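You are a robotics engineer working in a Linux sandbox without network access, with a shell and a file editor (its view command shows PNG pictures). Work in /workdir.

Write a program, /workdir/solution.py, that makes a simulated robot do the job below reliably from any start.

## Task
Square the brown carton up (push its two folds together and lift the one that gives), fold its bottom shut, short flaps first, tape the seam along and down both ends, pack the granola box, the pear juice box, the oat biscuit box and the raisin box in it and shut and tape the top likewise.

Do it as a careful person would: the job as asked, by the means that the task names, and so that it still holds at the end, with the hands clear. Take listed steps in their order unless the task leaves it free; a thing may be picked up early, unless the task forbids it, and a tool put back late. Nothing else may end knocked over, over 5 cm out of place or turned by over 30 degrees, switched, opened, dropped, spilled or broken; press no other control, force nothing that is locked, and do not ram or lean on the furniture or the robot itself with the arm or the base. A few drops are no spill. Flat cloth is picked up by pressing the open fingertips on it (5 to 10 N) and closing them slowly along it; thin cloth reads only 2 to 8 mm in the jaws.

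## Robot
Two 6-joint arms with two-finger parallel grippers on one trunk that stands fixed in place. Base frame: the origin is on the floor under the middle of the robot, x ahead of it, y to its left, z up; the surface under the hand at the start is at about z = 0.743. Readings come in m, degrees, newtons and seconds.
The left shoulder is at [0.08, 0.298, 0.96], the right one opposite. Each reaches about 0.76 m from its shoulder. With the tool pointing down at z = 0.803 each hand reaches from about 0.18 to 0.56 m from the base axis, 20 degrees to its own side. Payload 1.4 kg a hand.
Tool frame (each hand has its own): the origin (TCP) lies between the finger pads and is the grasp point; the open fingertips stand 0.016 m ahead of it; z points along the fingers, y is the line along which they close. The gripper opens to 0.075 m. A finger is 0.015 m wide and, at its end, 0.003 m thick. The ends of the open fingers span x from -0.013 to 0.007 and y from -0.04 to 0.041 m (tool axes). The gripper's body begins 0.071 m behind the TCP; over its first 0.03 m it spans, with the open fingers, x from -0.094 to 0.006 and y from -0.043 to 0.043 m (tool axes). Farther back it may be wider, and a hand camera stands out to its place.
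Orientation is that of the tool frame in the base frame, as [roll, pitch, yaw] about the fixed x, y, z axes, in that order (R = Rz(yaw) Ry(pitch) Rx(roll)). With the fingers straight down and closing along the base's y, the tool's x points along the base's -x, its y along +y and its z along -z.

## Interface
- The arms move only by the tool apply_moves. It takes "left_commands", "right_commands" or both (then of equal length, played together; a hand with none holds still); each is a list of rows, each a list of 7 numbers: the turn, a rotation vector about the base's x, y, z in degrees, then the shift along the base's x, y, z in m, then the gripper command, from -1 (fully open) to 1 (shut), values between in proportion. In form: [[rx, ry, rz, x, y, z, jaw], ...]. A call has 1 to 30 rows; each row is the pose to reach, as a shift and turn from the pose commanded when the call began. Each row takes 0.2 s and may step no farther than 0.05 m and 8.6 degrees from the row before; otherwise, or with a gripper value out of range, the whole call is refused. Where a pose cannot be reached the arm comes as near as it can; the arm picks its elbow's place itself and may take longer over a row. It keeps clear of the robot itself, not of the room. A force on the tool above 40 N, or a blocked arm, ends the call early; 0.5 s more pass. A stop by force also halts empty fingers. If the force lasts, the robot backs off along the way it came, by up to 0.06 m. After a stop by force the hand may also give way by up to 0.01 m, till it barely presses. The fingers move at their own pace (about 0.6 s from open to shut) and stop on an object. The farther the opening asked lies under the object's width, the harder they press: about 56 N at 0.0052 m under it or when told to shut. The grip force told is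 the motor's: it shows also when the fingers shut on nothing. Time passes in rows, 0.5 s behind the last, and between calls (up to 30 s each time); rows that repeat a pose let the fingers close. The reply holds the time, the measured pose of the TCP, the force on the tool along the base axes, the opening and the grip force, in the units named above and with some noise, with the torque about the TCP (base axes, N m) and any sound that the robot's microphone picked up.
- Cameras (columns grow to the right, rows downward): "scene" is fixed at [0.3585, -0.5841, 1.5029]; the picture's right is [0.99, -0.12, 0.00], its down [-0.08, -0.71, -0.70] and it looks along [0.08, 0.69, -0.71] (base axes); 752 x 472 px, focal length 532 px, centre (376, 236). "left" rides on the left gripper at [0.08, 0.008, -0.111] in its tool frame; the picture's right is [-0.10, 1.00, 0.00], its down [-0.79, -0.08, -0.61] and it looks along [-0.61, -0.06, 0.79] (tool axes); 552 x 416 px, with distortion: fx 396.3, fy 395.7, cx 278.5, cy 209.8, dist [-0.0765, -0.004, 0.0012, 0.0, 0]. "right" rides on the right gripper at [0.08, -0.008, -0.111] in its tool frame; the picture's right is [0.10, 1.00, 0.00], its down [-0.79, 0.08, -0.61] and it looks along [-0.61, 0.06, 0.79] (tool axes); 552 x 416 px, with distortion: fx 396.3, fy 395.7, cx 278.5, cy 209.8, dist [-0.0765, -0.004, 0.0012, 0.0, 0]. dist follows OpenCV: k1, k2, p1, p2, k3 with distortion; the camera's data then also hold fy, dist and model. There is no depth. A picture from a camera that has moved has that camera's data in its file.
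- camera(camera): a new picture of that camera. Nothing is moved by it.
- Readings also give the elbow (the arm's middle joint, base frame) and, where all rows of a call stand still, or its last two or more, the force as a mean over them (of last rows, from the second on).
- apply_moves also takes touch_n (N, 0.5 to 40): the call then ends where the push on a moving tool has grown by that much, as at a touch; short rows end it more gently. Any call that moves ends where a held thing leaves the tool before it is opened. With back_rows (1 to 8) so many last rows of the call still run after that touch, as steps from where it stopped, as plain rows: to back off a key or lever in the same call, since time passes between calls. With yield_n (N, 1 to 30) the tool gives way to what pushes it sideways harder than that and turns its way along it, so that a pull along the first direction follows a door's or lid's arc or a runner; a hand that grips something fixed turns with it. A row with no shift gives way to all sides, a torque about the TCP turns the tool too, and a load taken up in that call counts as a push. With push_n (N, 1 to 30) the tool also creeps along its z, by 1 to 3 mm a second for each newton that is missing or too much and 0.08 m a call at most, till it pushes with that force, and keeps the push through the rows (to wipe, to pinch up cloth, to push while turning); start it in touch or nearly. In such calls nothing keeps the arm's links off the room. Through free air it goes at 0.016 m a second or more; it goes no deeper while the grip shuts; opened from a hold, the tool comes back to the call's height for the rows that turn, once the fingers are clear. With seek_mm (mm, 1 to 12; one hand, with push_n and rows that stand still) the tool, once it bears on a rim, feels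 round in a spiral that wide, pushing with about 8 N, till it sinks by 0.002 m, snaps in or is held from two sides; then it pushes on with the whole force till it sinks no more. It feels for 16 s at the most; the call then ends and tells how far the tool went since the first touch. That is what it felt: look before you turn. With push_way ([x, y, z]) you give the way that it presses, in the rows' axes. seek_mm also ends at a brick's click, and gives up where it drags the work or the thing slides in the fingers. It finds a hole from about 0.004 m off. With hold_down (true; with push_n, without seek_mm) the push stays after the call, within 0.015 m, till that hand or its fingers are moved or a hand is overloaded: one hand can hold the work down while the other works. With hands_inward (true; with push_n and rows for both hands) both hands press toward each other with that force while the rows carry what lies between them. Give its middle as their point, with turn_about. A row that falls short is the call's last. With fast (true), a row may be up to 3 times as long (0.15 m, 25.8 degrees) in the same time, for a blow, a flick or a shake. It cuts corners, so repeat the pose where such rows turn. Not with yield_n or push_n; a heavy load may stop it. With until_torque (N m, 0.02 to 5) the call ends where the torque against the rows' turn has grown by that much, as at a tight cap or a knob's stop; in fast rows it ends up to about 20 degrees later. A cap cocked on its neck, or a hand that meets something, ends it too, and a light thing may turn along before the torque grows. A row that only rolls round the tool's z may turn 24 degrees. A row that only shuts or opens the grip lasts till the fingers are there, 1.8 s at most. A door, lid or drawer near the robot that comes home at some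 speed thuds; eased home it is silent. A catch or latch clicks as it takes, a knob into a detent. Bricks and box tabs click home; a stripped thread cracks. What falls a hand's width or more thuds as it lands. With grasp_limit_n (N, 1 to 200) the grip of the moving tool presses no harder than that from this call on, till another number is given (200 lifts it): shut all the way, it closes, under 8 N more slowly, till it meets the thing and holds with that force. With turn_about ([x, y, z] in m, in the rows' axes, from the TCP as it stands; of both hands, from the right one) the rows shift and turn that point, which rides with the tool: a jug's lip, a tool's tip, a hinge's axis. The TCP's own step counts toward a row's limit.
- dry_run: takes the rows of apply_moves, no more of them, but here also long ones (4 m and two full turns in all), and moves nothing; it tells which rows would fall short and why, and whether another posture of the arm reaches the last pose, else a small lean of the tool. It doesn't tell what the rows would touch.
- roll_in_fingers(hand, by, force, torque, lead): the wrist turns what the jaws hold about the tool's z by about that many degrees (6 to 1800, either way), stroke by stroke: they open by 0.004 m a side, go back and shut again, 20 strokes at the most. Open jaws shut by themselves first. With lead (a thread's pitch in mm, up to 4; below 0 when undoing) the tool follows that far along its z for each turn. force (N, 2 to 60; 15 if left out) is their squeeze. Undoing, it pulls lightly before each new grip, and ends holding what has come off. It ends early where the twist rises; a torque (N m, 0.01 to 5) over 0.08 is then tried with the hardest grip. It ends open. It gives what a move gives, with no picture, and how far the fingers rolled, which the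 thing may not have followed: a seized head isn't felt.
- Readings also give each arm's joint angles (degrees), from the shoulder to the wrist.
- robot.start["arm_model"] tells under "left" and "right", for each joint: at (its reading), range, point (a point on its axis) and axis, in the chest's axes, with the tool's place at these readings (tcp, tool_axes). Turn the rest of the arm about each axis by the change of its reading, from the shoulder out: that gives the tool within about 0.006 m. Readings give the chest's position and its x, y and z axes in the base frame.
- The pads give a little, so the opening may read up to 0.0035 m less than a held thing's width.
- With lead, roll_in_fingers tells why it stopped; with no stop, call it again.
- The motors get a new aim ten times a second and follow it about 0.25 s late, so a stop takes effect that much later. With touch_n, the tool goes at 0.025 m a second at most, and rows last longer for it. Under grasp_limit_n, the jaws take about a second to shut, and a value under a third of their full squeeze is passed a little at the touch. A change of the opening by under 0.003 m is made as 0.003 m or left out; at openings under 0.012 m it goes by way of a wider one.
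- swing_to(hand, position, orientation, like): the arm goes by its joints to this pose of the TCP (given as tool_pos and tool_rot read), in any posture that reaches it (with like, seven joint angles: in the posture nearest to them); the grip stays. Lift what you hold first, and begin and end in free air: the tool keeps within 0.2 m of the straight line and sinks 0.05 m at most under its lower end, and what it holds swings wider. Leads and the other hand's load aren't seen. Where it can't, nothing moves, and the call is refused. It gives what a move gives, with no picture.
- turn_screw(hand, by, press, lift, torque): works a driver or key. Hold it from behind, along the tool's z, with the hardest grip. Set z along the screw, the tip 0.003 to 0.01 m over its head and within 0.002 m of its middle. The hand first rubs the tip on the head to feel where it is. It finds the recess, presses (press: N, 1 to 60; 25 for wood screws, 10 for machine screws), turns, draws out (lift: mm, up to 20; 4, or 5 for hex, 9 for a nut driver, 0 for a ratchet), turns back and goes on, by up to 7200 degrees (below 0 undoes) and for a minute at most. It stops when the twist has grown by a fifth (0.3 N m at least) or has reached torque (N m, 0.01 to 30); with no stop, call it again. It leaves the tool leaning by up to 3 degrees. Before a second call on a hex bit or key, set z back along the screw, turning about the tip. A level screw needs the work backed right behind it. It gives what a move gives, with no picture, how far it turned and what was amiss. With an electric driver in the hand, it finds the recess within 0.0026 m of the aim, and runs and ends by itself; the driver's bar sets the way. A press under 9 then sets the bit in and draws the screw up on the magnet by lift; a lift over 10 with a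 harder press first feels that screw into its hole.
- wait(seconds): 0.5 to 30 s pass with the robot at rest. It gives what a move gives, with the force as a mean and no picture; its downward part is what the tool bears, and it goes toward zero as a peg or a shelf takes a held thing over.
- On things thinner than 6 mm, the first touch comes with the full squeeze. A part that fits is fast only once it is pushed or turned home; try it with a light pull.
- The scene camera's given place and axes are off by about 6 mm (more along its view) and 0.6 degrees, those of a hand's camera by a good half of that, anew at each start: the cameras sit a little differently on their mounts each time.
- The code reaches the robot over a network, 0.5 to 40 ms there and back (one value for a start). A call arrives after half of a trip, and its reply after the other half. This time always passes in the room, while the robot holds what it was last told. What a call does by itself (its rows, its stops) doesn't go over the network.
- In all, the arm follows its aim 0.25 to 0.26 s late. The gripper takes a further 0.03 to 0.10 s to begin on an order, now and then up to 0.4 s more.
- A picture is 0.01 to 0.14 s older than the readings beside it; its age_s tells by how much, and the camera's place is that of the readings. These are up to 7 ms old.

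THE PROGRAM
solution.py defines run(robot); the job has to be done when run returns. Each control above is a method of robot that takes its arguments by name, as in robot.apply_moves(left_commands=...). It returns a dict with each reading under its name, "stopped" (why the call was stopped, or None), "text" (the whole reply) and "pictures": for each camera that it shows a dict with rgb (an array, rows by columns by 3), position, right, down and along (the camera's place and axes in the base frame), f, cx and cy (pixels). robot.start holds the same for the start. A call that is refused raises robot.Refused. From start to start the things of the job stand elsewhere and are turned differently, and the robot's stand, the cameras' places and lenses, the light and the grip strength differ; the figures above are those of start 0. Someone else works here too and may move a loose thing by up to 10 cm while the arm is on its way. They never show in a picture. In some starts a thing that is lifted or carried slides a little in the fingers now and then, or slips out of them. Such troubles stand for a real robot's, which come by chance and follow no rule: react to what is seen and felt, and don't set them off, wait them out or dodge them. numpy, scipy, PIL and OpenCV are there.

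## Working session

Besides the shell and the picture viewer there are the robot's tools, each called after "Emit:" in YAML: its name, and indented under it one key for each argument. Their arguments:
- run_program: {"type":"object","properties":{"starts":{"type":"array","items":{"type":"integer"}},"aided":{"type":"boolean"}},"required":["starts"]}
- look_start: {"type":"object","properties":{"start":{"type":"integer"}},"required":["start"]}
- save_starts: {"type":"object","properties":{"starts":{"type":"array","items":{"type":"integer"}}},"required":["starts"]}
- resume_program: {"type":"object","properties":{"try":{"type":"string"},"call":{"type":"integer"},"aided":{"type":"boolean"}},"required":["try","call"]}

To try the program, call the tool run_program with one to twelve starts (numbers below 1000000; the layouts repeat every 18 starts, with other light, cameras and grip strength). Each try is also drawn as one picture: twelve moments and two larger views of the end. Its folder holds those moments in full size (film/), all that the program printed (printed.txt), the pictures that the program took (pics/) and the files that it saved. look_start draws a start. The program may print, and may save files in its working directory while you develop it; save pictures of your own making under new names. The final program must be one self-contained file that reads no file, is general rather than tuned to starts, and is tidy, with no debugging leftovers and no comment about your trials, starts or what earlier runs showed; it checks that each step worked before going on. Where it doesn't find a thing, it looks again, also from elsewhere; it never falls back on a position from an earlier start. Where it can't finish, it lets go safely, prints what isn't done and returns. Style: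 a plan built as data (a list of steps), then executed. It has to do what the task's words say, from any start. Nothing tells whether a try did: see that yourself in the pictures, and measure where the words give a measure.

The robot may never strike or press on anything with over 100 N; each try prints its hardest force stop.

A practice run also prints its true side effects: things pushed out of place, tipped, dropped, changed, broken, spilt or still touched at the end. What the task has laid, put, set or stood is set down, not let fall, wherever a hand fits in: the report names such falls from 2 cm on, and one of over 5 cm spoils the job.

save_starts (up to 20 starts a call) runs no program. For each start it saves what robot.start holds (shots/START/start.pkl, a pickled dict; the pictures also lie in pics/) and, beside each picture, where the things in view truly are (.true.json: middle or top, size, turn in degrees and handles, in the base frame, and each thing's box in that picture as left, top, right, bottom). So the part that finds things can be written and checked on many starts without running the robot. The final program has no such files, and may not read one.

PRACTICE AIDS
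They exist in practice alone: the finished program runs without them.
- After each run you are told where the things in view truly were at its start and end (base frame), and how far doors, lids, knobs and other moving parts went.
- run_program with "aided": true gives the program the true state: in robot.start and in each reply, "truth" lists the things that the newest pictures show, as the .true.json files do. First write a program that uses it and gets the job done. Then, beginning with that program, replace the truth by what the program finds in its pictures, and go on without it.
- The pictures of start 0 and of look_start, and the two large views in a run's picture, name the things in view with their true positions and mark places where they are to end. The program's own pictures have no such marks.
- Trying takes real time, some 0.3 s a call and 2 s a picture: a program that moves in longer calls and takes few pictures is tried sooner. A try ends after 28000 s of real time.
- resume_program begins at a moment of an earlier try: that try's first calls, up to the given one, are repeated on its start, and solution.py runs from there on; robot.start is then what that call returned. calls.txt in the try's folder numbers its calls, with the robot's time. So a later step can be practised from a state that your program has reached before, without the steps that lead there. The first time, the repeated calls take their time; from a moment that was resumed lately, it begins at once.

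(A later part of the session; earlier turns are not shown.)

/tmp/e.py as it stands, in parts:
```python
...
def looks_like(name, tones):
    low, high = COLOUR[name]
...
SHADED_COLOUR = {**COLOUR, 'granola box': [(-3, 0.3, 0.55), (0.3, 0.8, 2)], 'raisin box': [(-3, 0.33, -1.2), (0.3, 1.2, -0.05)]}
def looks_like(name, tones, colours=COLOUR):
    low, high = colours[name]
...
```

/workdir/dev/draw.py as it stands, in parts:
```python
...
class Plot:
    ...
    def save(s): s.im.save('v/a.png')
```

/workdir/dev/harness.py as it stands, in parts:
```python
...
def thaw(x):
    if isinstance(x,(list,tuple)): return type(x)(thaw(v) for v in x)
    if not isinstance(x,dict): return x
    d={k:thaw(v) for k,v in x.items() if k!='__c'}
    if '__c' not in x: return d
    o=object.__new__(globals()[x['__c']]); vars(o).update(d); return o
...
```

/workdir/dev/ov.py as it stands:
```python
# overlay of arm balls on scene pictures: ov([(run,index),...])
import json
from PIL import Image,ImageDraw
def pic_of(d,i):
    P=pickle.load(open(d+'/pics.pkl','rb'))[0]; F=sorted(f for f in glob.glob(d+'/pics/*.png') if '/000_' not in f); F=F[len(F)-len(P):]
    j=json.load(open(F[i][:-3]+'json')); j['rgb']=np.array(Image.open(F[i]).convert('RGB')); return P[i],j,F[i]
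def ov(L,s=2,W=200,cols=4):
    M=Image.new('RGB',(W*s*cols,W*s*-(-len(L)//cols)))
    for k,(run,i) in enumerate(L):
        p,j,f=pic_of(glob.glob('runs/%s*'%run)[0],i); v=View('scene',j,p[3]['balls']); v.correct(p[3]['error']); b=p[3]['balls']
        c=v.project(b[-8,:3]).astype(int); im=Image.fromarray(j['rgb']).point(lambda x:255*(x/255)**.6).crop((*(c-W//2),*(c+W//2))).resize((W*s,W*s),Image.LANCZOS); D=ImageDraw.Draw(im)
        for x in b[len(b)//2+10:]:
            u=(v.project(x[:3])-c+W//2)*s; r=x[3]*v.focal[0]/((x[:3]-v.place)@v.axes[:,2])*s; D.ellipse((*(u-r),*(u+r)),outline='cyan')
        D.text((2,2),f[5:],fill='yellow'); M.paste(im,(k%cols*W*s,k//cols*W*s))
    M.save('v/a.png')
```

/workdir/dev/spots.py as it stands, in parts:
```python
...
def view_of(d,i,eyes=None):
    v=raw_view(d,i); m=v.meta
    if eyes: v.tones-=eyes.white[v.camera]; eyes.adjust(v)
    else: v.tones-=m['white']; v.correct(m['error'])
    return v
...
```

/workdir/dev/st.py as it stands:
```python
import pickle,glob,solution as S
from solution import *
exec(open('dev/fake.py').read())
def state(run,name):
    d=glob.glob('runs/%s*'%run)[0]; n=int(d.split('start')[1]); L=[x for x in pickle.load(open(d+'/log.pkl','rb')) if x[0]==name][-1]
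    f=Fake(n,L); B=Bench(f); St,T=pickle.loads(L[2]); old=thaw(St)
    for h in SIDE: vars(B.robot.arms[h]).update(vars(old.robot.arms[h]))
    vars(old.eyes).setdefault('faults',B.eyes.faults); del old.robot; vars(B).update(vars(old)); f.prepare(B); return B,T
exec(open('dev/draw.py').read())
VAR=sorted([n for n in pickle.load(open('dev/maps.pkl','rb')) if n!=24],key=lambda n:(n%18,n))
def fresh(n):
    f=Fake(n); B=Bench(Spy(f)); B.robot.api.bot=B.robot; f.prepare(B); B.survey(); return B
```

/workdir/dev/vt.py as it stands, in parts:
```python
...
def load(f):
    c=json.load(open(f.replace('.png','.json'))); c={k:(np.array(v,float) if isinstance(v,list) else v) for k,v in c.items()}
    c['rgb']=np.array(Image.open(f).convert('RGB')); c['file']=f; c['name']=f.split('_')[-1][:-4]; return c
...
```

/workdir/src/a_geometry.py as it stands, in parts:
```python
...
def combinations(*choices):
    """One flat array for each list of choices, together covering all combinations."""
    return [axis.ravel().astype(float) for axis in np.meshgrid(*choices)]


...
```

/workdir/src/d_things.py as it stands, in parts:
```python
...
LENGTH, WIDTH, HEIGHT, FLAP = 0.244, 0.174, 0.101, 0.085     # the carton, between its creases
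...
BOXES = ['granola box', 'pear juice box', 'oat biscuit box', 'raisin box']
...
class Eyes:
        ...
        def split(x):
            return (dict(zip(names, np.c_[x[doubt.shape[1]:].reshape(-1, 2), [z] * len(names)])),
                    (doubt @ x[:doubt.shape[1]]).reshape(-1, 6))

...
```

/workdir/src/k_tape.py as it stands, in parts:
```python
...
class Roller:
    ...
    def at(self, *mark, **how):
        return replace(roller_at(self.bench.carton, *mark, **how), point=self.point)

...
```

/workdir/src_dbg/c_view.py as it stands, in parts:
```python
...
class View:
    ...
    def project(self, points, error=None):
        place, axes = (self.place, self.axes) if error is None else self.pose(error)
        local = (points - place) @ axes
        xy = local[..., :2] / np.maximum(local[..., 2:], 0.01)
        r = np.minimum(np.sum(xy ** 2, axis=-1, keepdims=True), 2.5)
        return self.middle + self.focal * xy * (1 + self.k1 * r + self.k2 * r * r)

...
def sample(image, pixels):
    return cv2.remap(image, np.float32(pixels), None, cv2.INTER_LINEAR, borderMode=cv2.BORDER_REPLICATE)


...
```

```bash
cd /workdir && cat dev/spots.py; cat dev/harness.py; cat lg.sh; grep -h "inside #" runs/122*/out.txt | head -70
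```

```text
exec(open('dev/st.py').read()); exec(open('dev/ov.py').read())
CAMAX=np.array([[-0.10, -0.79, -0.61], [1.0, -0.08, -0.06], [0.0, -0.61, 0.79]])
def q_of(h,j):
    st=_ST; R0=Rotation.from_euler('xyz',st[h+'_tool_rot'],degrees=True).as_matrix(); ax=lambda j:np.array([j[k] for k in ('right','down','along')],float).T; j0=st['pictures'][h]
    A=CAMAX*(vec(1, SIDE[h], 1)[:, None] * vec(SIDE[h], 1, 1)); U,_,W=np.linalg.svd(ax(j)@A.T); R=U@W
    return inverse(h,vec(*j['position'])-R@vec(.08,.008*SIDE[h],-.111),R)[0]
_ST=pickle.load(open('shots/0/start.pkl','rb'))
def raw_view(d,i):
    p,j,f=pic_of(d,i); m=p[3]; v=View(p[0],j,m['balls'],(m['read'] if 'read' in m else q_of(p[0],j)) if p[0] in SIDE else None,m['op']); v.rgb=j['rgb']; v.truth=p[2]; v.meta=m; v.t=p[1]; v.j=j; return v
def view_of(d,i,eyes=None):
    v=raw_view(d,i); m=v.meta
    if eyes: v.tones-=eyes.white[v.camera]; eyes.adjust(v)
    else: v.tones-=m['white']; v.correct(m['error'])
    return v
def true_thing(T,name,z):
    x=T[{GUN:'red tape gun'}.get(name,name)]; return Thing(name,vec(*x['centre'][:2],z),x['yaw'])
def draw(v,sets,scale=1):
    im=Image.fromarray(v.rgb).point(lambda x:255*(x/255)**.8); im=im.resize((im.width*scale,im.height*scale)); D=ImageDraw.Draw(im)
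    for P,c in sets:
        for q in v.project(P): D.polygon([tuple((u+.5)*scale) for u in q],outline=c)
    return im

# ---- experiment harness
import os as _os, pickle as _pk, io as _io, contextlib as _cl, traceback as _tb, time as _time, zlib as _zl
np.set_printoptions(precision=3, suppress=True, linewidth=170)
def freeze(x):
    if isinstance(x,dict): return {k:freeze(v) for k,v in x.items() if k not in ('api','pictures') and not callable(v)}
    if isinstance(x,(list,tuple)): return type(x)(freeze(v) for v in x)
    if type(x).__name__ in ('Bench','Robot','Arm','Aim','Eyes','Thing','Carton','Block','View','Fit','Grasp'): return {'__c':type(x).__name__,**freeze({k:v for k,v in vars(x).items() if k not in ('tones','free')})}
    return x
def thaw(x):
    if isinstance(x,(list,tuple)): return type(x)(thaw(v) for v in x)
    if not isinstance(x,dict): return x
    d={k:thaw(v) for k,v in x.items() if k!='__c'}
    if '__c' not in x: return d
    o=object.__new__(globals()[x['__c']]); vars(o).update(d); return o
class Spy:
    """logs calls, keeps truth"""
    def __init__(s,api):
        s.api=api; s.Refused=api.Refused; s.start=api.start; s.T={}; s.fresh={}; s.now={}; s.log=[]; s.bot=None; s.verbose=False; s.pics=[]; s.looks=[]; s.fake=type(api).__name__=='Fake'
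        if 'left_tool_pos' not in s.start: s.start=api.wait(seconds=0.5)
        s.note(s.start); s.t=s.start['time_s']
    def note(s,r):
        s.fresh={x['name']:x for x in r.get('truth') or []}; s.T.update(s.fresh)
    def camera(s,**k):
        r=s.api.camera(**k); s.note(r); s.now.update(s.fresh); s.pics.append([k['camera'],s.t,dict(s.fresh)]); return r
    def __getattr__(s,n):
        def f(**k):
            r=getattr(s.api,n)(**k); s.t=r.get('time_s',s.t); s.now={}
            ex=[l for l in r['text'].split('\n') if not l.startswith(('left_','right_','chest','time_s','left joints','right joints','stops so far'))]
            if ex and 'heard: rip' not in ex[0]: print('   !! %.1f'%s.t,n,ex)
            if n=='apply_moves' and s.verbose and not s.fake:
                for h in SIDE:
                    if h+'_commands' in k:
                        a=s.bot.arms[h]; s.bot.reply=r; p=s.bot.place(h)
                        print('  t=%.1f'%s.t,h[0],p,'err',((p-a.aim.p)*1000).round(),'F',np.round(r[h+'_wrist_force']),'op',r[h+'_opening'])
            return r
        return f
def mark(B,name):
    a=B.robot.api; a.log.append((name,a.t,_pk.dumps((freeze(B),a.T)))); print('== mark',name,a.t,'cpu %.0f'%(_time.process_time()-_T0))
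def truth_of(T,c):
    """true centre (xy), yaw, skew near the believed carton c"""
    g=lambda n:T.get('brown carton'+n); P=lambda n:vec(*g(n)['centre']); o={}
    for a,b in (('',' back wall'),(' left wall',' right wall')):
        if g(a) and g(b): o['p']=(P(a)+P(b))/2
    for n in (' left wall',' right wall'):
        if g(n) and 'now' in g(n): o['wall']=g(n)['now']
    if g(' back wall') and 'wall' not in o: o['wall']=180-g(' back wall')['now']
    for n in (' front top flap',' back top flap',' front bottom flap',' back bottom flap'):
        if g(n) and 'axis' in g(n): o['yaw']=c.yaw+wrap(heading(vec(*g(n)['axis']))-90-c.yaw,180)
    if 'p' not in o and 'yaw' in o:
        for n in (' left wall',' right wall'):
            if g(n): d=direction(o['yaw']+90); o['p']=P(n)-d*np.sign((P(n)-c.centre)@d)*0.12
    return o
def flaps_of(T): return ' '.join('%s=%g'%(''.join(w[0] for w in n.split()[2:4]),round(t['now'])) for n,t in sorted(T.items()) if 'now' in t and abs(t['now'])>1.5 and 'flap' in n)
def report(B,fit=None):
    a=B.robot.api; c=B.carton; o=truth_of(a.now,c)
    print('   %s#%d t=%.0f'%('see' if fit else 'peek',len(a.pics),a.t),*((c.place[:2],'yaw %.0f skew %.0f'%(c.yaw,c.skew),' '.join('%s%.0f'%(k[0],v) for k,v in c.flaps.items()),'sup %.2f/%d'%(fit.support,fit.evidence)) if fit else ()),
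          '| err',((c.centre-o['p'])*1000).round() if 'p' in o else '?','%.0f'%(c.yaw-o['yaw']) if 'yaw' in o else '?','wall',o.get('wall'),flaps_of(a.now))
def peek(B,*cams):
    if B.robot.api.fake: return
    for c in cams or ('scene',): B.view(c)
    report(B)
_view=Bench.view
def _v(B,camera):
    v=_view(B,camera); a=B.robot.api; a.pics[-1].append(dict(op=B.robot.opening(camera) if camera in SIDE else 0,balls=v.balls,white=B.eyes.white[camera].copy(),error=v.error_from(B.eyes.faults[camera]),faults=B.eyes.faults[camera],read=v.read,carton=freeze(B.carton),things=freeze(B.things))); return v
Bench.view=_v
_glance=Bench.glance
def _g(B,*a,**k):
    api=B.robot.api
    if api.fake: return [],Fit(0,np.zeros((3,6)),1,100)
    api.looks.append((len(api.pics),freeze((B.carton,a,k)))); fit=None
    try: views,fit=_glance(B,*a,**k)
    finally: report(B,fit)
    return views,fit
Bench.glance=_g
def errs_of(B,only=None):
    T=B.robot.api.T; o=[]
    for n,t in B.things.items():
        if only and n!=only: continue
        x=T.get({GUN:'red tape gun'}.get(n,n))
        if x: o.append('%s %.0f,%.0f,%.0f'%(n[:4],*(t.place-vec(*x['centre']))[:2]*1000,wrap(t.yaw-x['yaw'],180 if 'box' in n else 360)))
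    return ' | '.join(o)+''.join(' | z %.0f'%((B.z-x['foot_top_z'][0])*1000) for n,x in T.items() if 'pear' in n)
def run(api):
    global _T0; _T0=_time.process_time()
    spy=Spy(api); B=Bench(spy); f=_io.StringIO(); done=None
    if 'STATE' in globals():
        done,blob=STATE; S,T=_pk.loads(_zl.decompress(blob)); spy.T={**T,**spy.T}; old=thaw(S)
        for h in SIDE: vars(B.robot.arms[h]).update(vars(old.robot.arms[h]))
        vars(old).setdefault('last_seen',old.carton); del old.robot; vars(old).pop('stations',0); vars(B).update(vars(old))
    spy.bot=B.robot; globals()['_B']=B
    if spy.fake: api.prepare(B)
    with _cl.redirect_stdout(f):
        try: main(B,done)
        except Exception: print(''.join([l[:170]+'\n' for l in _tb.format_exc().splitlines() if l.strip(' ~^')][-7:]))
        mark(B,'end')
    if spy.fake: print(f.getvalue()[-int(_os.environ.get('V',1500)):] if 'V' in _os.environ or 'Error' in f.getvalue() or 'Failed' in f.getvalue() else 'kinematics ok, cpu %.0f'%(_time.process_time()-_T0)); return
    open('out.txt','w').write(f.getvalue()); _pk.dump(spy.log,open('log.pkl','wb')); _pk.dump((spy.pics,spy.looks),open('pics.pkl','wb'))
NAMES='survey square gun stand shorts longs tape flip pack1 pack2 pack3 pack4 shorts2 longs2 tape2 home clear'.split()
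def main(B,done):
    if globals().get('RECOVER'): works(B,'recover',recover)
    for n,step in list(zip(NAMES,PLAN))[NAMES.index(done)+1 if done in NAMES else 0:]:
        if not carry_out(B,*step): print('GAVE UP (Failed) at',n); break
        mark(B,n)
        if n=='survey': print(errs_of(B),*[a.offsets.round(1) for a in B.robot.arms.values()]); report(B)
        if n==globals().get('UNTIL'): break

def roller_report(r,m,miss):
    B=r.bench; a=B.robot.api
    if a.fake: return
    if m[2]%90==0: B.view('left'); B.view('scene')
    R=B.carton.R; o=truth_of(a.now,B.carton); mm=lambda v:(v@R*1000).round().astype(int); g=a.now.get('red tape gun'); p,Rr=forward('right',B.robot.posture('right'))
    print('   roll',m,'miss',mm(miss),'felt',mm(r.felt),'trim',mm(r.trim),'moved',mm(o['p']-B.carton.centre) if 'p' in o else '','%.0f'%(o.get('yaw',np.nan)-B.carton.yaw),
          'gun',mm(vec(*g['centre'])-p-Rr@TAPING.in_tool(vec(0,0,.029))) if g else '',' '.join(x for x in flaps_of(a.now).split() if x[-3:]!='=90'),B.robot.heard[getattr(r,'n',0):].replace('heard:','')); r.n=len(B.robot.heard)
def felt(r,h):
    a=r.arms[h]; q=inverse(h,*r.reading(h))[0]; lag=inverse(h,a.command.p,a.command.R)[0]-q
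    J=np.array([lean_for(h,q,e,a.aim.point) for e in np.eye(3)]).T
    return np.linalg.lstsq(J/friction(q)[:,None],lag/friction(q),rcond=None)[0]
def tips(B,*x):
    c=B.carton; o=truth_of(B.robot.api.now,c); p0=o.get('p',c.centre); r=B.robot
    if not r.api.fake: print('      ',np.round(x,1),' | '.join('%s at %s miss %s F %s'%(h[0],(((r.place(h)-p0)@c.R-UP*HEIGHT/2)*1000).round(),((r.place(h)-r.aim(h).p)@c.R*1000).round(),(felt(r,h)@c.R).round(1)) for h in SIDE))

def folds_report(what):
    B=_B; r=B.robot; c=B.carton
    if r.api.fake: return
    B.view('scene'); B.view('left'); T=r.api.now; R=Rz(c.yaw); f=T.get('brown carton'); o=truth_of(T,c)
    print('    ',what,'#%d'%len(r.api.pics),' | '.join('%s %s F %s'%(h[0],((r.place(h)-c.place)@R*1000).round(),(felt(r,h)@R).round()) for h in SIDE),'span %.0f'%(1000*norm(r.place('left')-r.place('right'))),
          'true',((o['p']-c.place)@R*1000).round() if 'p' in o else '?','%.0f'%(o.get('yaw',np.nan)-c.yaw),o.get('wall'))
def packed_report(B):
    T=B.robot.api.now
    print('     packed:',*['%s %s yaw %.0f tilt %s |'%(n[:4],((vec(*T[n]['centre'])-B.carton.centre)@B.carton.R*1000).round(),wrap(T[n]['yaw']-B.carton.yaw-90,180),T[n].get('tilt')) for n in B.packed if n in T])

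def traced(name,say,after=False):
    f=globals()[name]
    def g(*a,**k):
        if not after: print('  >',name,say(*a))
        r=f(*a,**k)
        if after: print('  >',name,say(r,*a))
        return r
    globals()[name]=g
_at=lambda t:'(%.2f %.2f %.0f)'%(*t.place[:2],t.yaw)
_gr=lambda g:'off %.3f dip %.0f'%(g.p[0],np.degrees(np.arcsin(-g.R[2,2])))
traced('choose_station',lambda r,B,u,f,s,*_:'%s -> %s spare %.3f %s'%(_at(B.carton),_at(r[0]),f(B.imagined(),r[0]),s or ''),True)
traced('plan_shift',lambda r,B,g:'%s -> %s'%(_at(B.carton),_at(r[1][-1])),True)
traced('drag',lambda B,b,h,a,*r:'%s %s -> %s %s z %s nx %.2f'%(b.name,_at(B.things[b.name]),_at(b),h,a.R[:,2].round(2),a.R[2,0]))
traced('pick_up',lambda B,h,n,g:'%s %s %s'%(n,_at(B.things[n]),_gr(g)))
traced('pinch_flap',lambda B,h,b,p:'%s at %s z %s x %s'%(h,((p.p-B.carton.centre)@B.carton.R*1000).round(),(p.R[:,2]@B.carton.R).round(2),(p.R[:,0]@B.carton.R).round(2)))
traced('put_down',lambda B,h,g,t:_at(t))
_recover=recover
def recover(B):
    a=B.robot.api; k=sum(n.startswith('fail') for n,*_ in a.log)+1
    mark(B,'fail%d'%k); _recover(B); mark(B,'rec%d'%k)

_spot=Bench.spot
def _s(B,name,views):
    r=_spot(B,name,views); print('   spot',r,errs_of(B,name)); return r
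Bench.spot=_s
_reaches=Roller.reaches
def _r(r,m):
    aim,f=r.at(*m),r.felt; ok=_reaches(r,m); B=r.bench
    if not B.robot.api.fake:
        mm=lambda v:(v@B.carton.R*1000).round().astype(int)
        print('   roll',m,ok,'miss',mm(B.robot.place('right')-aim.p-f),'felt',mm(r.felt),'trim',mm(r.trim),'FL',np.round(B.robot.reply['left_wrist_force']),B.robot.heard[getattr(r,'n',0):].replace('heard:','')); r.n=len(B.robot.heard)
    return ok
Roller.reaches=_r
_sight=Roller.sight
def _si(r):
    p=r.point; _sight(r); print('      sight',((r.bench.robot.aim('right').R@(r.point-p))@r.bench.carton.R*1000).round())
Roller.sight=_si
traced('tape_contrast',lambda r,*a:' '.join('%d'%round(100*x) for x in r),True)
_pack=pack_a_box
def _p(B):
    _pack(B)
    if not B.robot.api.fake: packed_report(B)
PLAN=[(w,_p if f is _pack else f) for w,f in PLAN]
_share=share_inside
def share_inside(B,name):
    if B.robot.api.fake:
        try: _share(B,name)
        except AttributeError: return 1
    r=_share(B,name); print('   inside #%d %s %.3f'%(len(B.robot.api.pics),name,r)); return r
#!/bin/bash
# lg.sh run_start : compact log
cut -c1-210 runs/${1/_/_start}/out.txt | sed 's/  */ /g; s/ felt \[/ f[/; s/ trim \[/ t[/; s/ moved \[/ m[/; s/ miss \[/ [/g; s/^ roll (/ (/; s/\[ /[/g; s/\. / /g; s/\.\]/]/g; s/the force on the tool passed.*/FORCE/'
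   inside #167 oat biscuit box 0.023
   inside #175 pear juice box 0.063
   inside #183 raisin box 0.043
   inside #198 granola box 0.072
   inside #154 raisin box 0.041
   inside #162 pear juice box 0.065
   inside #170 oat biscuit box 0.014
   inside #185 granola box 0.078
   inside #87 granola box 0.067
   inside #95 pear juice box 0.067
   inside #103 raisin box 0.040
   inside #126 oat biscuit box 0.065
   inside #90 granola box 0.053
   inside #98 pear juice box 0.073
   inside #106 oat biscuit box 0.005
   inside #141 raisin box 0.047
   inside #124 granola box 0.098
   inside #139 pear juice box 0.066
   inside #147 raisin box 0.041
   inside #162 oat biscuit box 0.065
   inside #137 pear juice box 0.018
   inside #156 raisin box 0.067
   inside #187 oat biscuit box 0.000
   inside #236 granola box 0.083
   inside #86 granola box 0.066
   inside #94 pear juice box 0.069
   inside #102 raisin box 0.042
   inside #125 oat biscuit box 0.060
   inside #97 granola box 0.048
   inside #105 pear juice box 0.076
   inside #113 oat biscuit box 0.011
   inside #121 raisin box 0.055
   inside #120 granola box 0.075
   inside #128 oat biscuit box 0.056
   inside #143 pear juice box 0.018
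   inside #158 raisin box 0.058
   inside #88 granola box 0.059
   inside #96 pear juice box 0.071
   inside #119 oat biscuit box 0.000
   inside #152 raisin box 0.061
   inside #98 granola box 0.040
   inside #106 oat biscuit box 0.069
   inside #114 raisin box 0.050
   inside #139 pear juice box 0.075
```

```bash
cd /workdir && cat > dev/t.py <<'E'
exec(open('dev/spots.py').read())
import glob,re
ims=[]; rows=[]
for f in sorted(glob.glob('runs/122*/out.txt')):
    d=f.split('/')[1]; seen=[]
    for m in re.finditer(r'inside #(\d+) (.*) ([\d.]+)',open(f).read()):
        i,name,sh=int(m[1]),m[2],float(m[3]); seen.append(name)
        v=view_of(d,i-1); c=thaw(v.meta['carton'])
        x, y = combinations(np.linspace(-0.45, 0.45, 40), np.linspace(-0.47, 0.47, 56))
        t=sample(v.tones, v.project(c.at(x * WIDTH, y * LENGTH, -0.015))[None])[0]
        rows.append((d,i,name,list(seen),t))
        if sh<0.02: ims.append(Image.fromarray(v.rgb).point(lambda x:255*(x/255)**.6)); print(d,i,name,sh)
pickle.dump(rows,open('dev/inside.pkl','wb'))
W=Image.new('RGB',(552*4,416*2))
for k,im in enumerate(ims[:8]): W.paste(im,(552*(k%4),416*(k//4)))
W.resize((1656,624)).save('v/a.png')
E
python3 -c "exec(open('dev/t.py').read())"
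```

```text
Traceback (most recent call last):
  File "<string>", line 1, in <module>
    exec(open('dev/t.py').read())
    ~~~~^^^^^^^^^^^^^^^^^^^^^^^^^
  File "<string>", line 8, in <module>
  File "<string>", line 11, in view_of
  File "<string>", line 9, in raw_view
  File "<string>", line 5, in pic_of
FileNotFoundError: [Errno 2] No such file or directory: '122_start11/pics.pkl'
```

View /workdir/v/a.png

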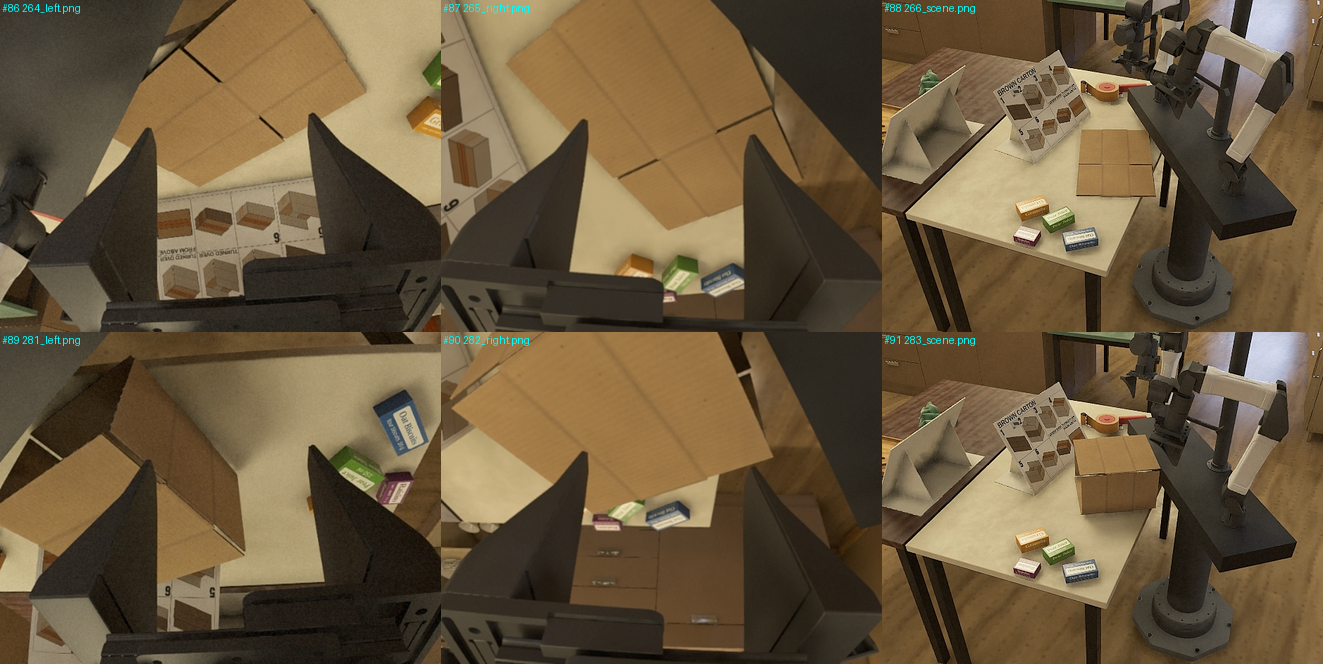

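```bash
cd /workdir && sed -i "s|d=f.split('/')\[1\]|d=f[:-8]|" dev/t.py && python3 -c "exec(open('dev/t.py').read())"
```

```text
runs/122_start209 170 oat biscuit box 0.014
runs/122_start218 106 oat biscuit box 0.005
runs/122_start220 137 pear juice box 0.018
runs/122_start220 187 oat biscuit box 0.0
runs/122_start222 113 oat biscuit box 0.011
runs/122_start223 143 pear juice box 0.018
runs/122_start224 119 oat biscuit box 0.0
```

View /workdir/v/a.png

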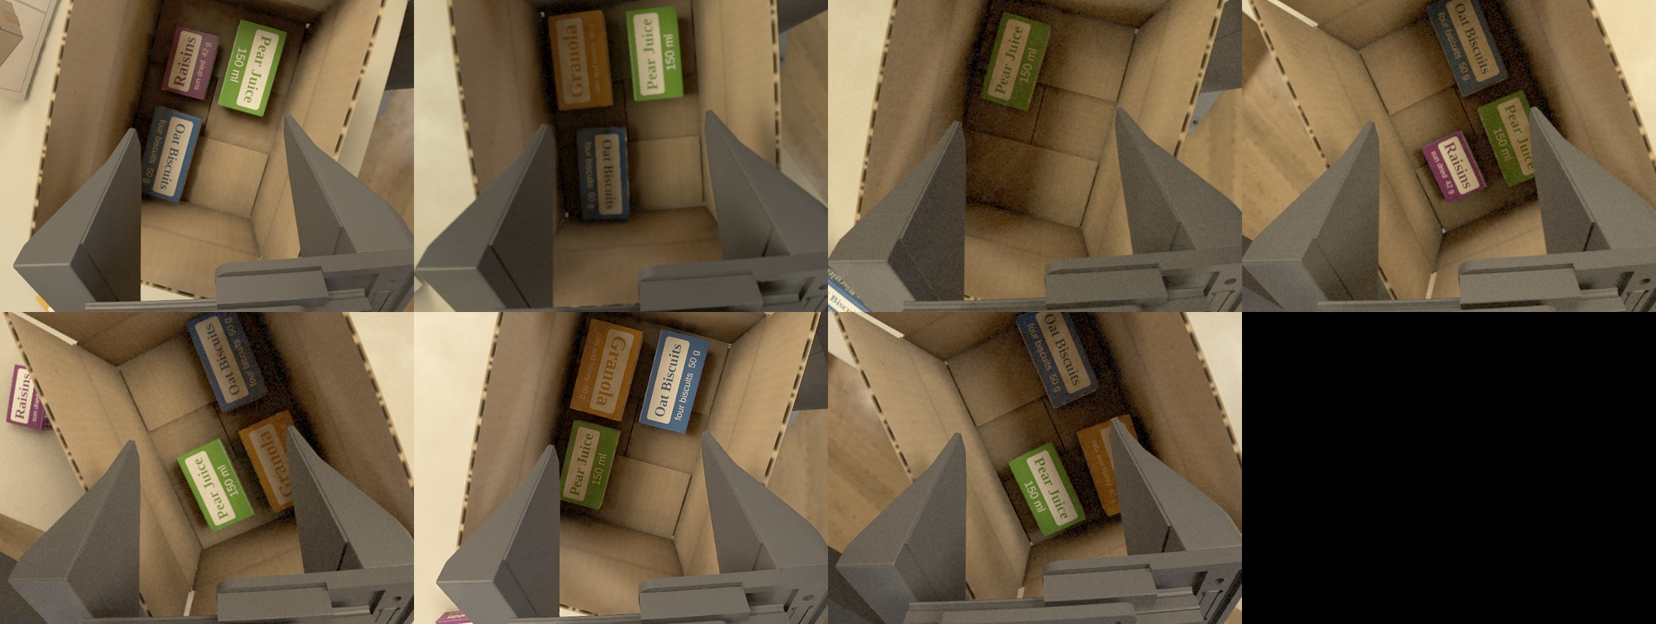

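```bash
cd /workdir && cat > dev/t.py <<'E'
exec(open('dev/spots.py').read())
rows=pickle.load(open('dev/inside.pkl','rb'))
def test(name,lo,hi):
    s=np.array([np.all((t>lo)&(t<hi),-1).mean() for *_,t in rows]); pos=np.array([r[2]==name for r in rows]); neg=np.array([name not in r[3] for r in rows]); anyp=np.array([name in r[3] for r in rows])
    print(name,lo,hi,'pos min',np.sort(s[pos])[:3].round(3),'any',np.sort(s[anyp])[:3].round(3),'neg max',np.sort(s[neg])[-3:].round(3))
for n in BOXES: test(n,*SHADED_COLOUR[n])
for l in (-2,-3,-4):
  for a,b in ((-.15,-.32),(-.1,-.25),(-.08,-.2),(-.05,-.15),(0,-.2)): test('oat biscuit box',(l,-1,-1),(.3,a,b))
for l in (-2,-3):
  for a,b in ((-.16,.1),(-.1,.15),(-.05,.2)): test('pear juice box',(l,-1,b),(.3,a,2))
E
python3 -c "exec(open('dev/t.py').read())"
```

```text
granola box (-3, 0.3, 0.55) (0.3, 0.8, 2) pos min [0.    0.04  0.048] any [0.    0.018 0.021] neg max [0. 0. 0.]
pear juice box (-2, -1, 0.1) (0.3, -0.16, 2) pos min [0.    0.018 0.018] any [0. 0. 0.] neg max [0. 0. 0.]
oat biscuit box (-2, -1, -1) (0.3, -0.15, -0.32) pos min [0. 0. 0.] any [0. 0. 0.] neg max [0. 0. 0.]
raisin box (-3, 0.33, -1.2) (0.3, 1.2, -0.05) pos min [0.    0.04  0.041] any [0.    0.    0.037] neg max [0.007 0.008 0.009]
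oat biscuit box (-2, -1, -1) (0.3, -0.15, -0.32) pos min [0. 0. 0.] any [0. 0. 0.] neg max [0. 0. 0.]
oat biscuit box (-2, -1, -1) (0.3, -0.1, -0.25) pos min [0. 0. 0.] any [0. 0. 0.] neg max [0. 0. 0.]
oat biscuit box (-2, -1, -1) (0.3, -0.08, -0.2) pos min [0.    0.    0.003] any [0. 0. 0.] neg max [0. 0. 0.]
oat biscuit box (-2, -1, -1) (0.3, -0.05, -0.15) pos min [0.    0.    0.008] any [0. 0. 0.] neg max [0. 0. 0.]
oat biscuit box (-2, -1, -1) (0.3, 0, -0.2) pos min [0.    0.    0.006] any [0. 0. 0.] neg max [0. 0. 0.]
oat biscuit box (-3, -1, -1) (0.3, -0.15, -0.32) pos min [0.    0.    0.004] any [0. 0. 0.] neg max [0. 0. 0.]
oat biscuit box (-3, -1, -1) (0.3, -0.1, -0.25) pos min [0.    0.    0.006] any [0. 0. 0.] neg max [0.    0.003 0.006]
oat biscuit box (-3, -1, -1) (0.3, -0.08, -0.2) pos min [0.    0.004 0.012] any [0. 0. 0.] neg max [0.001 0.006 0.012]
oat biscuit box (-3, -1, -1) (0.3, -0.05, -0.15) pos min [0.    0.018 0.025] any [0. 0. 0.] neg max [0.008 0.01  0.019]
oat biscuit box (-3, -1, -1) (0.3, 0, -0.2) pos min [0.    0.017 0.021] any [0. 0. 0.] neg max [0.015 0.016 0.024]
oat biscuit box (-4, -1, -1) (0.3, -0.15, -0.32) pos min [0.    0.    0.004] any [0. 0. 0.] neg max [0. 0. 0.]
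oat biscuit box (-4, -1, -1) (0.3, -0.1, -0.25) pos min [0.    0.    0.006] any [0. 0. 0.] neg max [0.    0.003 0.006]
oat biscuit box (-4, -1, -1) (0.3, -0.08, -0.2) pos min [0.    0.004 0.012] any [0. 0. 0.] neg max [0.002 0.006 0.012]
oat biscuit box (-4, -1, -1) (0.3, -0.05, -0.15) pos min [0.    0.018 0.025] any [0. 0. 0.] neg max [0.008 0.01  0.019]
oat biscuit box (-4, -1, -1) (0.3, 0, -0.2) pos min [0.    0.017 0.021] any [0. 0. 0.] neg max [0.015 0.016 0.024]
pear juice box (-2, -1, 0.1) (0.3, -0.16, 2) pos min [0.    0.018 0.018] any [0. 0. 0.] neg max [0. 0. 0.]
pear juice box (-2, -1, 0.15) (0.3, -0.1, 2) pos min [0.    0.031 0.038] any [0. 0. 0.] neg max [0. 0. 0.]
pear juice box (-2, -1, 0.2) (0.3, -0.05, 2) pos min [0.    0.036 0.047] any [0. 0. 0.] neg max [0. 0. 0.]
pear juice box (-3, -1, 0.1) (0.3, -0.16, 2) pos min [0.    0.019 0.021] any [0. 0. 0.] neg max [0. 0. 0.]
pear juice box (-3, -1, 0.15) (0.3, -0.1, 2) pos min [0.    0.038 0.044] any [0. 0. 0.] neg max [0. 0. 0.]
pear juice box (-3, -1, 0.2) (0.3, -0.05, 2) pos min [0.    0.044 0.058] any [0. 0. 0.] neg max [0. 0. 0.]
```

```bash
cd /workdir && ./lg.sh 122_226 | cut -c1-200 | head -120
```

```text
== mark survey 22.6 cpu 14
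gran -1,0,-0 | pear -0,1,1 | oat -1,2,1 | rais -1,2,-1 | tape 45,-45,137 | leaf -0,1,1 | z 5 [-0.1 0.5 0.1 -1 -0.8 2.8] [0 0.2 0.8 -1.2 0.9 3.1]
 peek#18 t=23 | err [-1 0 1] 0 wall 2.0 
 > choose_station (0.23 -0.24 -49) -> (0.36 -0.16 -10) spare 0.024 
 > drag raisin box (0.67 -0.04 24) -> (0.51 -0.04 24) right z [0.59 0.25 -0.77] nx -0.00
 spot True rais 2,0,-1 | z 5
 spot True rais 0,6,-0 | z 5
 spot True rais -1,7,0 | z 5
 spot True rais -1,7,-1 | z 5
 spot True rais -1,4,-0 | z 5
 spot True rais -0,4,-1 | z 5
 spot True rais -1,4,-1 | z 5
 spot True rais 1,1,-0 | z 5
 > pick_up raisin box (0.52 -0.04 26) off -0.015 dip 50
 spot True rais -2,-1,0 | z 5
 spot True rais -4,-3,0 | z 5
 > put_down (0.55 0.23 -38)
 > pick_up pear juice box (0.48 0.12 37) off 0.000 dip 50
 spot True pear -3,-2,1 | z 5
 spot True pear -5,-5,1 | z 5
 > put_down (0.60 -0.03 -31)
 > pick_up granola box (0.41 -0.04 233) off -0.015 dip 45
 spot True gran 3,-3,-1 | z 5
 spot True gran 4,1,-0 | z 5
 > put_down (0.57 -0.13 -40)
 > pick_up oat biscuit box (0.60 0.08 313) off 0.000 dip 55
 spot True oat -1,3,-0 | z 5
 spot True oat -0,2,-0 | z 5
 > put_down (0.62 0.11 -19)
 > plan_shift (0.23 -0.24 -49) -> (0.30 -0.16 -35)
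 !! 240.1 apply_moves ['stopped in row 13 (right hand): FORCE
square the carton up: the arms have stopped: stopped in row 13 (right hand): FORCE
== mark fail1 241.5 cpu 51
 see#53 t=249 [0.211 -0.21 ] yaw -53 skew -88 n0 f0 l0 r0 sup 0.56/63 | err [-1 1 3] 0 wall 2.0 
== mark rec1 248.9 cpu 52
 > choose_station (0.21 -0.21 -53) -> (0.36 -0.16 -10) spare 0.024 
 > plan_shift (0.21 -0.21 -53) -> (0.36 -0.16 -10)
 see#56 t=300 [0.212 -0.208] yaw -48 skew -88 n0 f0 l0 r0 sup 0.56/66 | err [-1 1 3] 0 wall 2.0 
 > plan_shift (0.21 -0.21 -48) -> (0.36 -0.16 -10)
 !! 316.7 apply_moves ["left hand out of reach, approached as far as the arm can: row 14 (row 14: the arm would meet the robot's body; short by 0.006 m and 1.0 degrees)"]
 !! 321.4 apply_moves ["left hand out of reach, approached as far as the arm can: row 8 (row 8: the arm would meet the robot's body; short by 0.006 m and 0.0 degrees)"]
 !! 322.9 apply_moves ["left hand out of reach, approached as far as the arm can: row 1 (row 1: the arm would meet the robot's body; short by 0.009 m and 1.0 degrees)"]
 !! 324.3 apply_moves ["left hand out of reach, approached as far as the arm can: row 1 (row 1: the arm would meet the robot's body; short by 0.011 m and 1.0 degrees)"]
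 !! 325.8 apply_moves ["left hand out of reach, approached as far as the arm can: row 1 (row 1: the arm would meet the robot's body; short by 0.014 m and 1.0 degrees)"]
 !! 327.2 apply_moves ["left hand out of reach, approached as far as the arm can: row 1 (row 1: the arm would meet the robot's body; short by 0.014 m and 1.0 degrees)"]
 !! 328.7 apply_moves ["left hand out of reach, approached as far as the arm can: row 1 (row 1: the arm would meet the robot's body; short by 0.012 m and 1.0 degrees)"]
 !! 336.7 apply_moves ['left hand out of reach, approached as far as the arm can: row 17 (row 17: the arm would meet the other arm; short by 0.006 m and 2.0 degrees)', 'right hand out of reach, approa
 !! 339.3 apply_moves ['stopped in row 2 (left hand): the arm was blocked (hand on something outside); the commanded pose is now the measured one']
square the carton up: the arms have stopped: stopped in row 2 (left hand): the arm was blocked (hand on something outside); the commanded pose is now the measured one
== mark fail2 340.8 cpu 101
 see#59 t=349 [0.221 -0.205] yaw -42 skew -88 n0 f0 l0 r0 sup 0.57/68 | err [-0 1 3] 0 wall 2.0 
== mark rec2 348.6 cpu 103
 > choose_station (0.22 -0.20 -42) -> (0.36 -0.16 -10) spare 0.024 
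square the carton up: there is no way to slide the carton
== mark fail3 348.6 cpu 141
 see#62 t=386 [0.22 -0.206] yaw -42 skew -88 n0 f0 l0 r0 sup 0.56/66 | err [-1 0 3] 0 wall 2.0 
== mark rec3 386.3 cpu 143
 > choose_station (0.22 -0.21 -42) -> (0.36 -0.16 -10) spare 0.027 
square the carton up: there is no way to slide the carton
== mark fail4 386.3 cpu 181
 see#65 t=424 [0.22 -0.205] yaw -42 skew -88 n0 f0 l0 r0 sup 0.56/66 | err [-1 1 3] 0 wall 2.0 
== mark rec4 423.7 cpu 182
 > choose_station (0.22 -0.20 -42) -> (0.36 -0.16 -10) spare 0.030 
square the carton up: there is no way to slide the carton
== mark fail5 423.7 cpu 221
 see#68 t=461 [0.221 -0.205] yaw -42 skew -88 n0 f0 l0 r0 sup 0.56/66 | err [-0 1 3] 0 wall 2.0 
== mark rec5 461.1 cpu 222
 > choose_station (0.22 -0.21 -42) -> (0.36 -0.16 -10) spare 0.033 
square the carton up: there is no way to slide the carton
== mark fail6 461.1 cpu 259
 see#71 t=498 [0.22 -0.204] yaw -42 skew -88 n0 f0 l0 r0 sup 0.57/67 | err [-1 2 3] 0 wall 2.0 
== mark rec6 498.5 cpu 261
 > choose_station (0.22 -0.20 -42) -> (0.36 -0.16 -10) spare 0.036 
square the carton up: there is no way to slide the carton
== mark fail7 498.5 cpu 299
 see#74 t=536 [0.22 -0.205] yaw -42 skew -88 n0 f0 l0 r0 sup 0.55/65 | err [-1 1 3] 0 wall 2.0 
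== mark rec7 535.8 cpu 300
 > choose_station (0.22 -0.20 -42) -> (0.36 -0.16 -10) spare 0.036 
square the carton up: there is no way to slide the carton
== mark fail8 535.8 cpu 337
 see#77 t=573 [0.22 -0.206] yaw -42 skew -88 n0 f0 l0 r0 sup 0.56/66 | err [-1 0 3] 0 wall 2.0 
== mark rec8 573.2 cpu 339
 > choose_station (0.22 -0.21 -42) -> (0.36 -0.16 -10) spare 0.036 
square the carton up: there is no way to slide the carton
== mark fail9 573.2 cpu 376
 see#80 t=611 [0.22 -0.205] yaw -42 skew -88 n0 f0 l0 r0 sup 0.56/66 | err [-1 1 3] 0 wall 2.0 
== mark rec9 610.7 cpu 378
 > choose_station (0.22 -0.21 -42) -> (0.36 -0.16 -10) spare 0.036 
square the carton up: there is no way to slide the carton
== mark fail10 610.7 cpu 416
 see#83 t=648 [0.221 -0.205] yaw -42 skew -88 n0 f0 l0 r0 sup 0.56/66 | err [-0 1 3] 0 wall 2.0 
== mark rec10 648.1 cpu 418
GAVE UP (Failed) at square
== mark end 648.1 cpu 418
```

```bash
cd /workdir && cat > dev/t.py <<'E'
exec(open('dev/spots.py').read())
rows=pickle.load(open('dev/inside.pkl','rb'))
for d,i,n,seen,t in rows:
    print(d[-8:],i,n[:4],' '.join('%s%.3f'%('*' if b in seen else ' ',looks_like(b,t,SHADED_COLOUR).mean()) for b in BOXES),np.percentile(t[:,0],(2,10,50)).round(1))
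E
python3 -c "exec(open('dev/t.py').read())"; grep -n "def tones_of" -A14 src/c_view.py; grep -n "tones" src/c_view.py | head; ls runs/122_start226
```

```text
_start11 167 oat   0.000  0.000 *0.000  0.000 [-0.8 -0.8 -0.4]
_start11 175 pear  0.000 *0.000 *0.000  0.000 [-1.3 -1.  -0.9]
_start11 183 rais  0.000 *0.000 *0.000 *0.000 [-1.2 -1.  -0.8]
_start11 198 gran *0.000 *0.000 *0.000 *0.000 [-1.  -0.9 -0.8]
start209 154 rais  0.000  0.000  0.000 *0.041 [-2.6 -2.4 -1.3]
start209 162 pear  0.000 *0.065  0.000 *0.039 [-2.7 -2.5 -1.6]
start209 170 oat   0.000 *0.066 *0.014 *0.041 [-2.8 -2.6 -1.4]
start209 185 gran *0.078 *0.074 *0.017 *0.038 [-2.8 -2.6 -1.6]
start212 87 gran *0.067  0.000  0.000  0.009 [-2.7 -2.3 -1.7]
start212 95 pear *0.065 *0.067  0.000  0.003 [-2.7 -2.4 -1.7]
start212 103 rais *0.051 *0.070  0.000 *0.040 [-2.8 -2.6 -1.7]
start212 126 oat  *0.060 *0.073 *0.065 *0.037 [-2.8 -2.6 -1.8]
start218 90 gran *0.053  0.000  0.000  0.000 [-2.4 -2.2 -1.5]
start218 98 pear *0.032 *0.073  0.000  0.001 [-2.6 -2.3 -1.7]
start218 106 oat  *0.045 *0.074 *0.005  0.002 [-2.8 -2.6 -1.7]
start218 141 rais *0.052 *0.071 *0.000 *0.047 [-2.8 -2.6 -1.7]
start219 124 gran *0.098  0.000  0.000  0.007 [-2.8 -2.3 -1.6]
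start219 139 pear *0.086 *0.066  0.000  0.005 [-2.7 -2.4 -1.8]
start219 147 rais *0.089 *0.066  0.000 *0.041 [-2.8 -2.5 -1.7]
start219 162 oat  *0.087 *0.067 *0.065 *0.045 [-2.9 -2.7 -1.8]
start220 137 pear  0.000 *0.018  0.000  0.007 [-2.7 -2.4 -1.8]
start220 156 rais  0.000 *0.020  0.000 *0.067 [-2.7 -2.5 -1.8]
start220 187 oat   0.000 *0.026 *0.000 *0.064 [-2.7 -2.5 -1.6]
start220 236 gran *0.083 *0.027 *0.000 *0.066 [-2.8 -2.6 -1.7]
start221 86 gran *0.066  0.000  0.000  0.004 [-2.8 -2.5 -1.8]
start221 94 pear *0.070 *0.069  0.000  0.005 [-2.8 -2.5 -1.7]
start221 102 rais *0.070 *0.069  0.000 *0.042 [-2.9 -2.7 -1.7]
start221 125 oat  *0.064 *0.067 *0.060 *0.039 [-2.9 -2.8 -1.8]
start222 97 gran *0.048  0.000  0.000  0.007 [-2.8 -2.4 -1.6]
start222 105 pear *0.027 *0.076  0.000  0.008 [-2.8 -2.5 -1.8]
start222 113 oat  *0.035 *0.064 *0.011  0.002 [-2.8 -2.5 -1.4]
start222 121 rais *0.021 *0.074 *0.010 *0.055 [-2.8 -2.6 -1.6]
start223 120 gran *0.075  0.000  0.000  0.003 [-2.9 -2.5 -1.7]
start223 128 oat  *0.068  0.000 *0.056  0.000 [-2.9 -2.6 -1.8]
start223 143 pear *0.076 *0.018 *0.053  0.004 [-2.9 -2.7 -1.6]
start223 158 rais *0.075 *0.019 *0.057 *0.058 [-2.9 -2.7 -1.7]
start224 88 gran *0.059  0.000  0.000  0.001 [-2.5 -2.3 -1.8]
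start224 96 pear *0.061 *0.071  0.000  0.001 [-2.8 -2.5 -1.8]
start224 119 oat  *0.047 *0.069 *0.000  0.003 [-2.8 -2.6 -1.8]
start224 152 rais *0.052 *0.062 *0.000 *0.061 [-2.8 -2.7 -1.8]
start225 98 gran *0.040  0.000  0.000  0.003 [-2.7 -2.2 -1.3]
start225 106 oat  *0.023  0.000 *0.069  0.005 [-2.7 -2.4 -1.6]
start225 114 rais *0.018  0.000 *0.065 *0.050 [-2.7 -2.5 -1.5]
start225 139 pear *0.028 *0.075 *0.063 *0.046 [-2.7 -2.5 -1.7]
13:    """A picture with its camera. Its tones are logarithms: brightness, red over green, green over blue."""
23:        self.tones = np.log(smooth + 10) @ TO_TONES.T
132:        tones = sample(self.view.tones, grid).reshape(len(pixels), 7, -1, 3).mean(axis=1)
134:        step = np.linalg.norm((tones[:, 4:-2] + tones[:, 5:-1] - tones[:, 2:-4] - tones[:, 1:-5]) * (0.5, 1, 1), axis=-1)
137:        weight = weight * (0.15 + 0.85 * likeness(tones[:, 1:-7]))
calls.txt
film
film.png
log.pkl
out.txt
pics
pics.pkl
printed.txt
solution.py
```

```bash
cd /workdir && cat > dev/t.py <<'E'
exec(open('dev/spots.py').read())
import itertools
rows=[r for r in pickle.load(open('dev/inside.pkl','rb')) if 'start11' not in r[0]]
for blur in (1,3):
  T=np.array([cv2.blur(np.float32(t.reshape(40,56,3)),(blur,blur)).reshape(-1,3) for *_,t in rows])
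  def test(name,lo,hi):
    s=np.all((T>lo)&(T<hi),-1).mean(1); neg=np.array([name not in r[3] for r in rows]); anyp=~neg
    return s[anyp].min()-3*s[neg].max(),lo,hi,np.sort(s[anyp])[:3].round(3),np.sort(s[neg])[-3:].round(3)
  L=(-3,-2.6,-2.5,-2.4,-2.3,-2.2)
  for name,opts in {'oat biscuit box':[((l,-1,-1),(.3,a,b)) for l in L for a in (-.1,-.05,0,.05,.1) for b in (-.25,-.2,-.15,-.1,-.05,0)],
      'raisin box':[((l,a,-1.2),(.3,1.2,b)) for l in L for a in (.25,.3,.33,.38,.42) for b in (-.15,-.1,-.05,0)],
      'granola box':[((l,a,b),(.3,.9,2)) for l in L for a in (.25,.3,.35,.4) for b in (.45,.5,.55)],
      'pear juice box':[((l,-1,b),(.3,a,2)) for l in L for a in (-.1,-.05,0) for b in (.15,.2,.3)]}.items():
    print(blur,name)
    for r in sorted((test(name,*o) for o in opts),key=lambda r:-r[0])[:4]: print('   %.3f'%r[0],*r[1:])
E
python3 -c "exec(open('dev/t.py').read())"; grep -n "def combinations" -A4 src/a_geometry.py
```

```text
1 oat biscuit box
   0.028 (-2.5, -1, -1) (0.3, 0.05, -0.15) [0.029 0.033 0.038] [0. 0. 0.]
   0.024 (-2.6, -1, -1) (0.3, 0.05, -0.1) [0.046 0.046 0.047] [0.007 0.007 0.007]
   0.024 (-2.5, -1, -1) (0.3, 0, -0.15) [0.025 0.025 0.034] [0. 0. 0.]
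   0.023 (-2.5, -1, -1) (0.3, 0.1, -0.15) [0.031 0.033 0.038] [0.002 0.003 0.003]
1 raisin box
   0.023 (-2.4, 0.38, -1.2) (0.3, 1.2, -0.05) [0.026 0.029 0.029] [0.    0.    0.001]
   0.022 (-2.4, 0.42, -1.2) (0.3, 1.2, -0.05) [0.022 0.025 0.025] [0. 0. 0.]
   0.021 (-2.3, 0.42, -1.2) (0.3, 1.2, 0) [0.023 0.023 0.024] [0. 0. 0.]
   0.021 (-2.5, 0.38, -1.2) (0.3, 1.2, -0.05) [0.029 0.03  0.03 ] [0.002 0.002 0.003]
1 granola box
   0.027 (-3, 0.4, 0.45) (0.3, 0.9, 2) [0.031 0.038 0.041] [0.    0.    0.001]
   0.027 (-2.6, 0.4, 0.45) (0.3, 0.9, 2) [0.031 0.038 0.041] [0.    0.    0.001]
   0.027 (-2.5, 0.4, 0.45) (0.3, 0.9, 2) [0.031 0.038 0.041] [0.    0.    0.001]
   0.027 (-2.4, 0.4, 0.45) (0.3, 0.9, 2) [0.031 0.038 0.041] [0.    0.    0.001]
1 pear juice box
   0.054 (-3, -1, 0.15) (0.3, 0, 2) [0.054 0.057 0.06 ] [0. 0. 0.]
   0.054 (-3, -1, 0.2) (0.3, 0, 2) [0.054 0.055 0.059] [0. 0. 0.]
   0.054 (-2.6, -1, 0.15) (0.3, 0, 2) [0.054 0.056 0.06 ] [0. 0. 0.]
   0.054 (-2.6, -1, 0.2) (0.3, 0, 2) [0.054 0.055 0.059] [0. 0. 0.]
3 oat biscuit box
   0.000 (-3, -1, -1) (0.3, -0.1, -0.25) [0. 0. 0.] [0. 0. 0.]
   0.000 (-3, -1, -1) (0.3, -0.1, -0.2) [0. 0. 0.] [0. 0. 0.]
   0.000 (-3, -1, -1) (0.3, -0.1, -0.15) [0. 0. 0.] [0. 0. 0.]
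   0.000 (-3, -1, -1) (0.3, -0.1, -0.1) [0. 0. 0.] [0. 0. 0.]
3 raisin box
   0.000 (-3, 0.25, -1.2) (0.3, 1.2, -0.15) [0. 0. 0.] [0. 0. 0.]
   0.000 (-3, 0.25, -1.2) (0.3, 1.2, -0.1) [0. 0. 0.] [0. 0. 0.]
   0.000 (-3, 0.3, -1.2) (0.3, 1.2, -0.15) [0. 0. 0.] [0. 0. 0.]
   0.000 (-3, 0.3, -1.2) (0.3, 1.2, -0.1) [0. 0. 0.] [0. 0. 0.]
3 granola box
   0.000 (-3, 0.25, 0.45) (0.3, 0.9, 2) [0. 0. 0.] [0. 0. 0.]
   0.000 (-3, 0.25, 0.5) (0.3, 0.9, 2) [0. 0. 0.] [0. 0. 0.]
   0.000 (-3, 0.25, 0.55) (0.3, 0.9, 2) [0. 0. 0.] [0. 0. 0.]
   0.000 (-3, 0.3, 0.45) (0.3, 0.9, 2) [0. 0. 0.] [0. 0. 0.]
3 pear juice box
   0.000 (-3, -1, 0.15) (0.3, -0.1, 2) [0. 0. 0.] [0. 0. 0.]
   0.000 (-3, -1, 0.2) (0.3, -0.1, 2) [0. 0. 0.] [0. 0. 0.]
   0.000 (-3, -1, 0.3) (0.3, -0.1, 2) [0. 0. 0.] [0. 0. 0.]
   0.000 (-3, -1, 0.15) (0.3, -0.05, 2) [0. 0. 0.] [0. 0. 0.]
102:def combinations(*choices):
103-    """One flat array for each list of choices, together covering all combinations."""
104-    return [axis.ravel().astype(float) for axis in np.meshgrid(*choices)]
105-
106-
```

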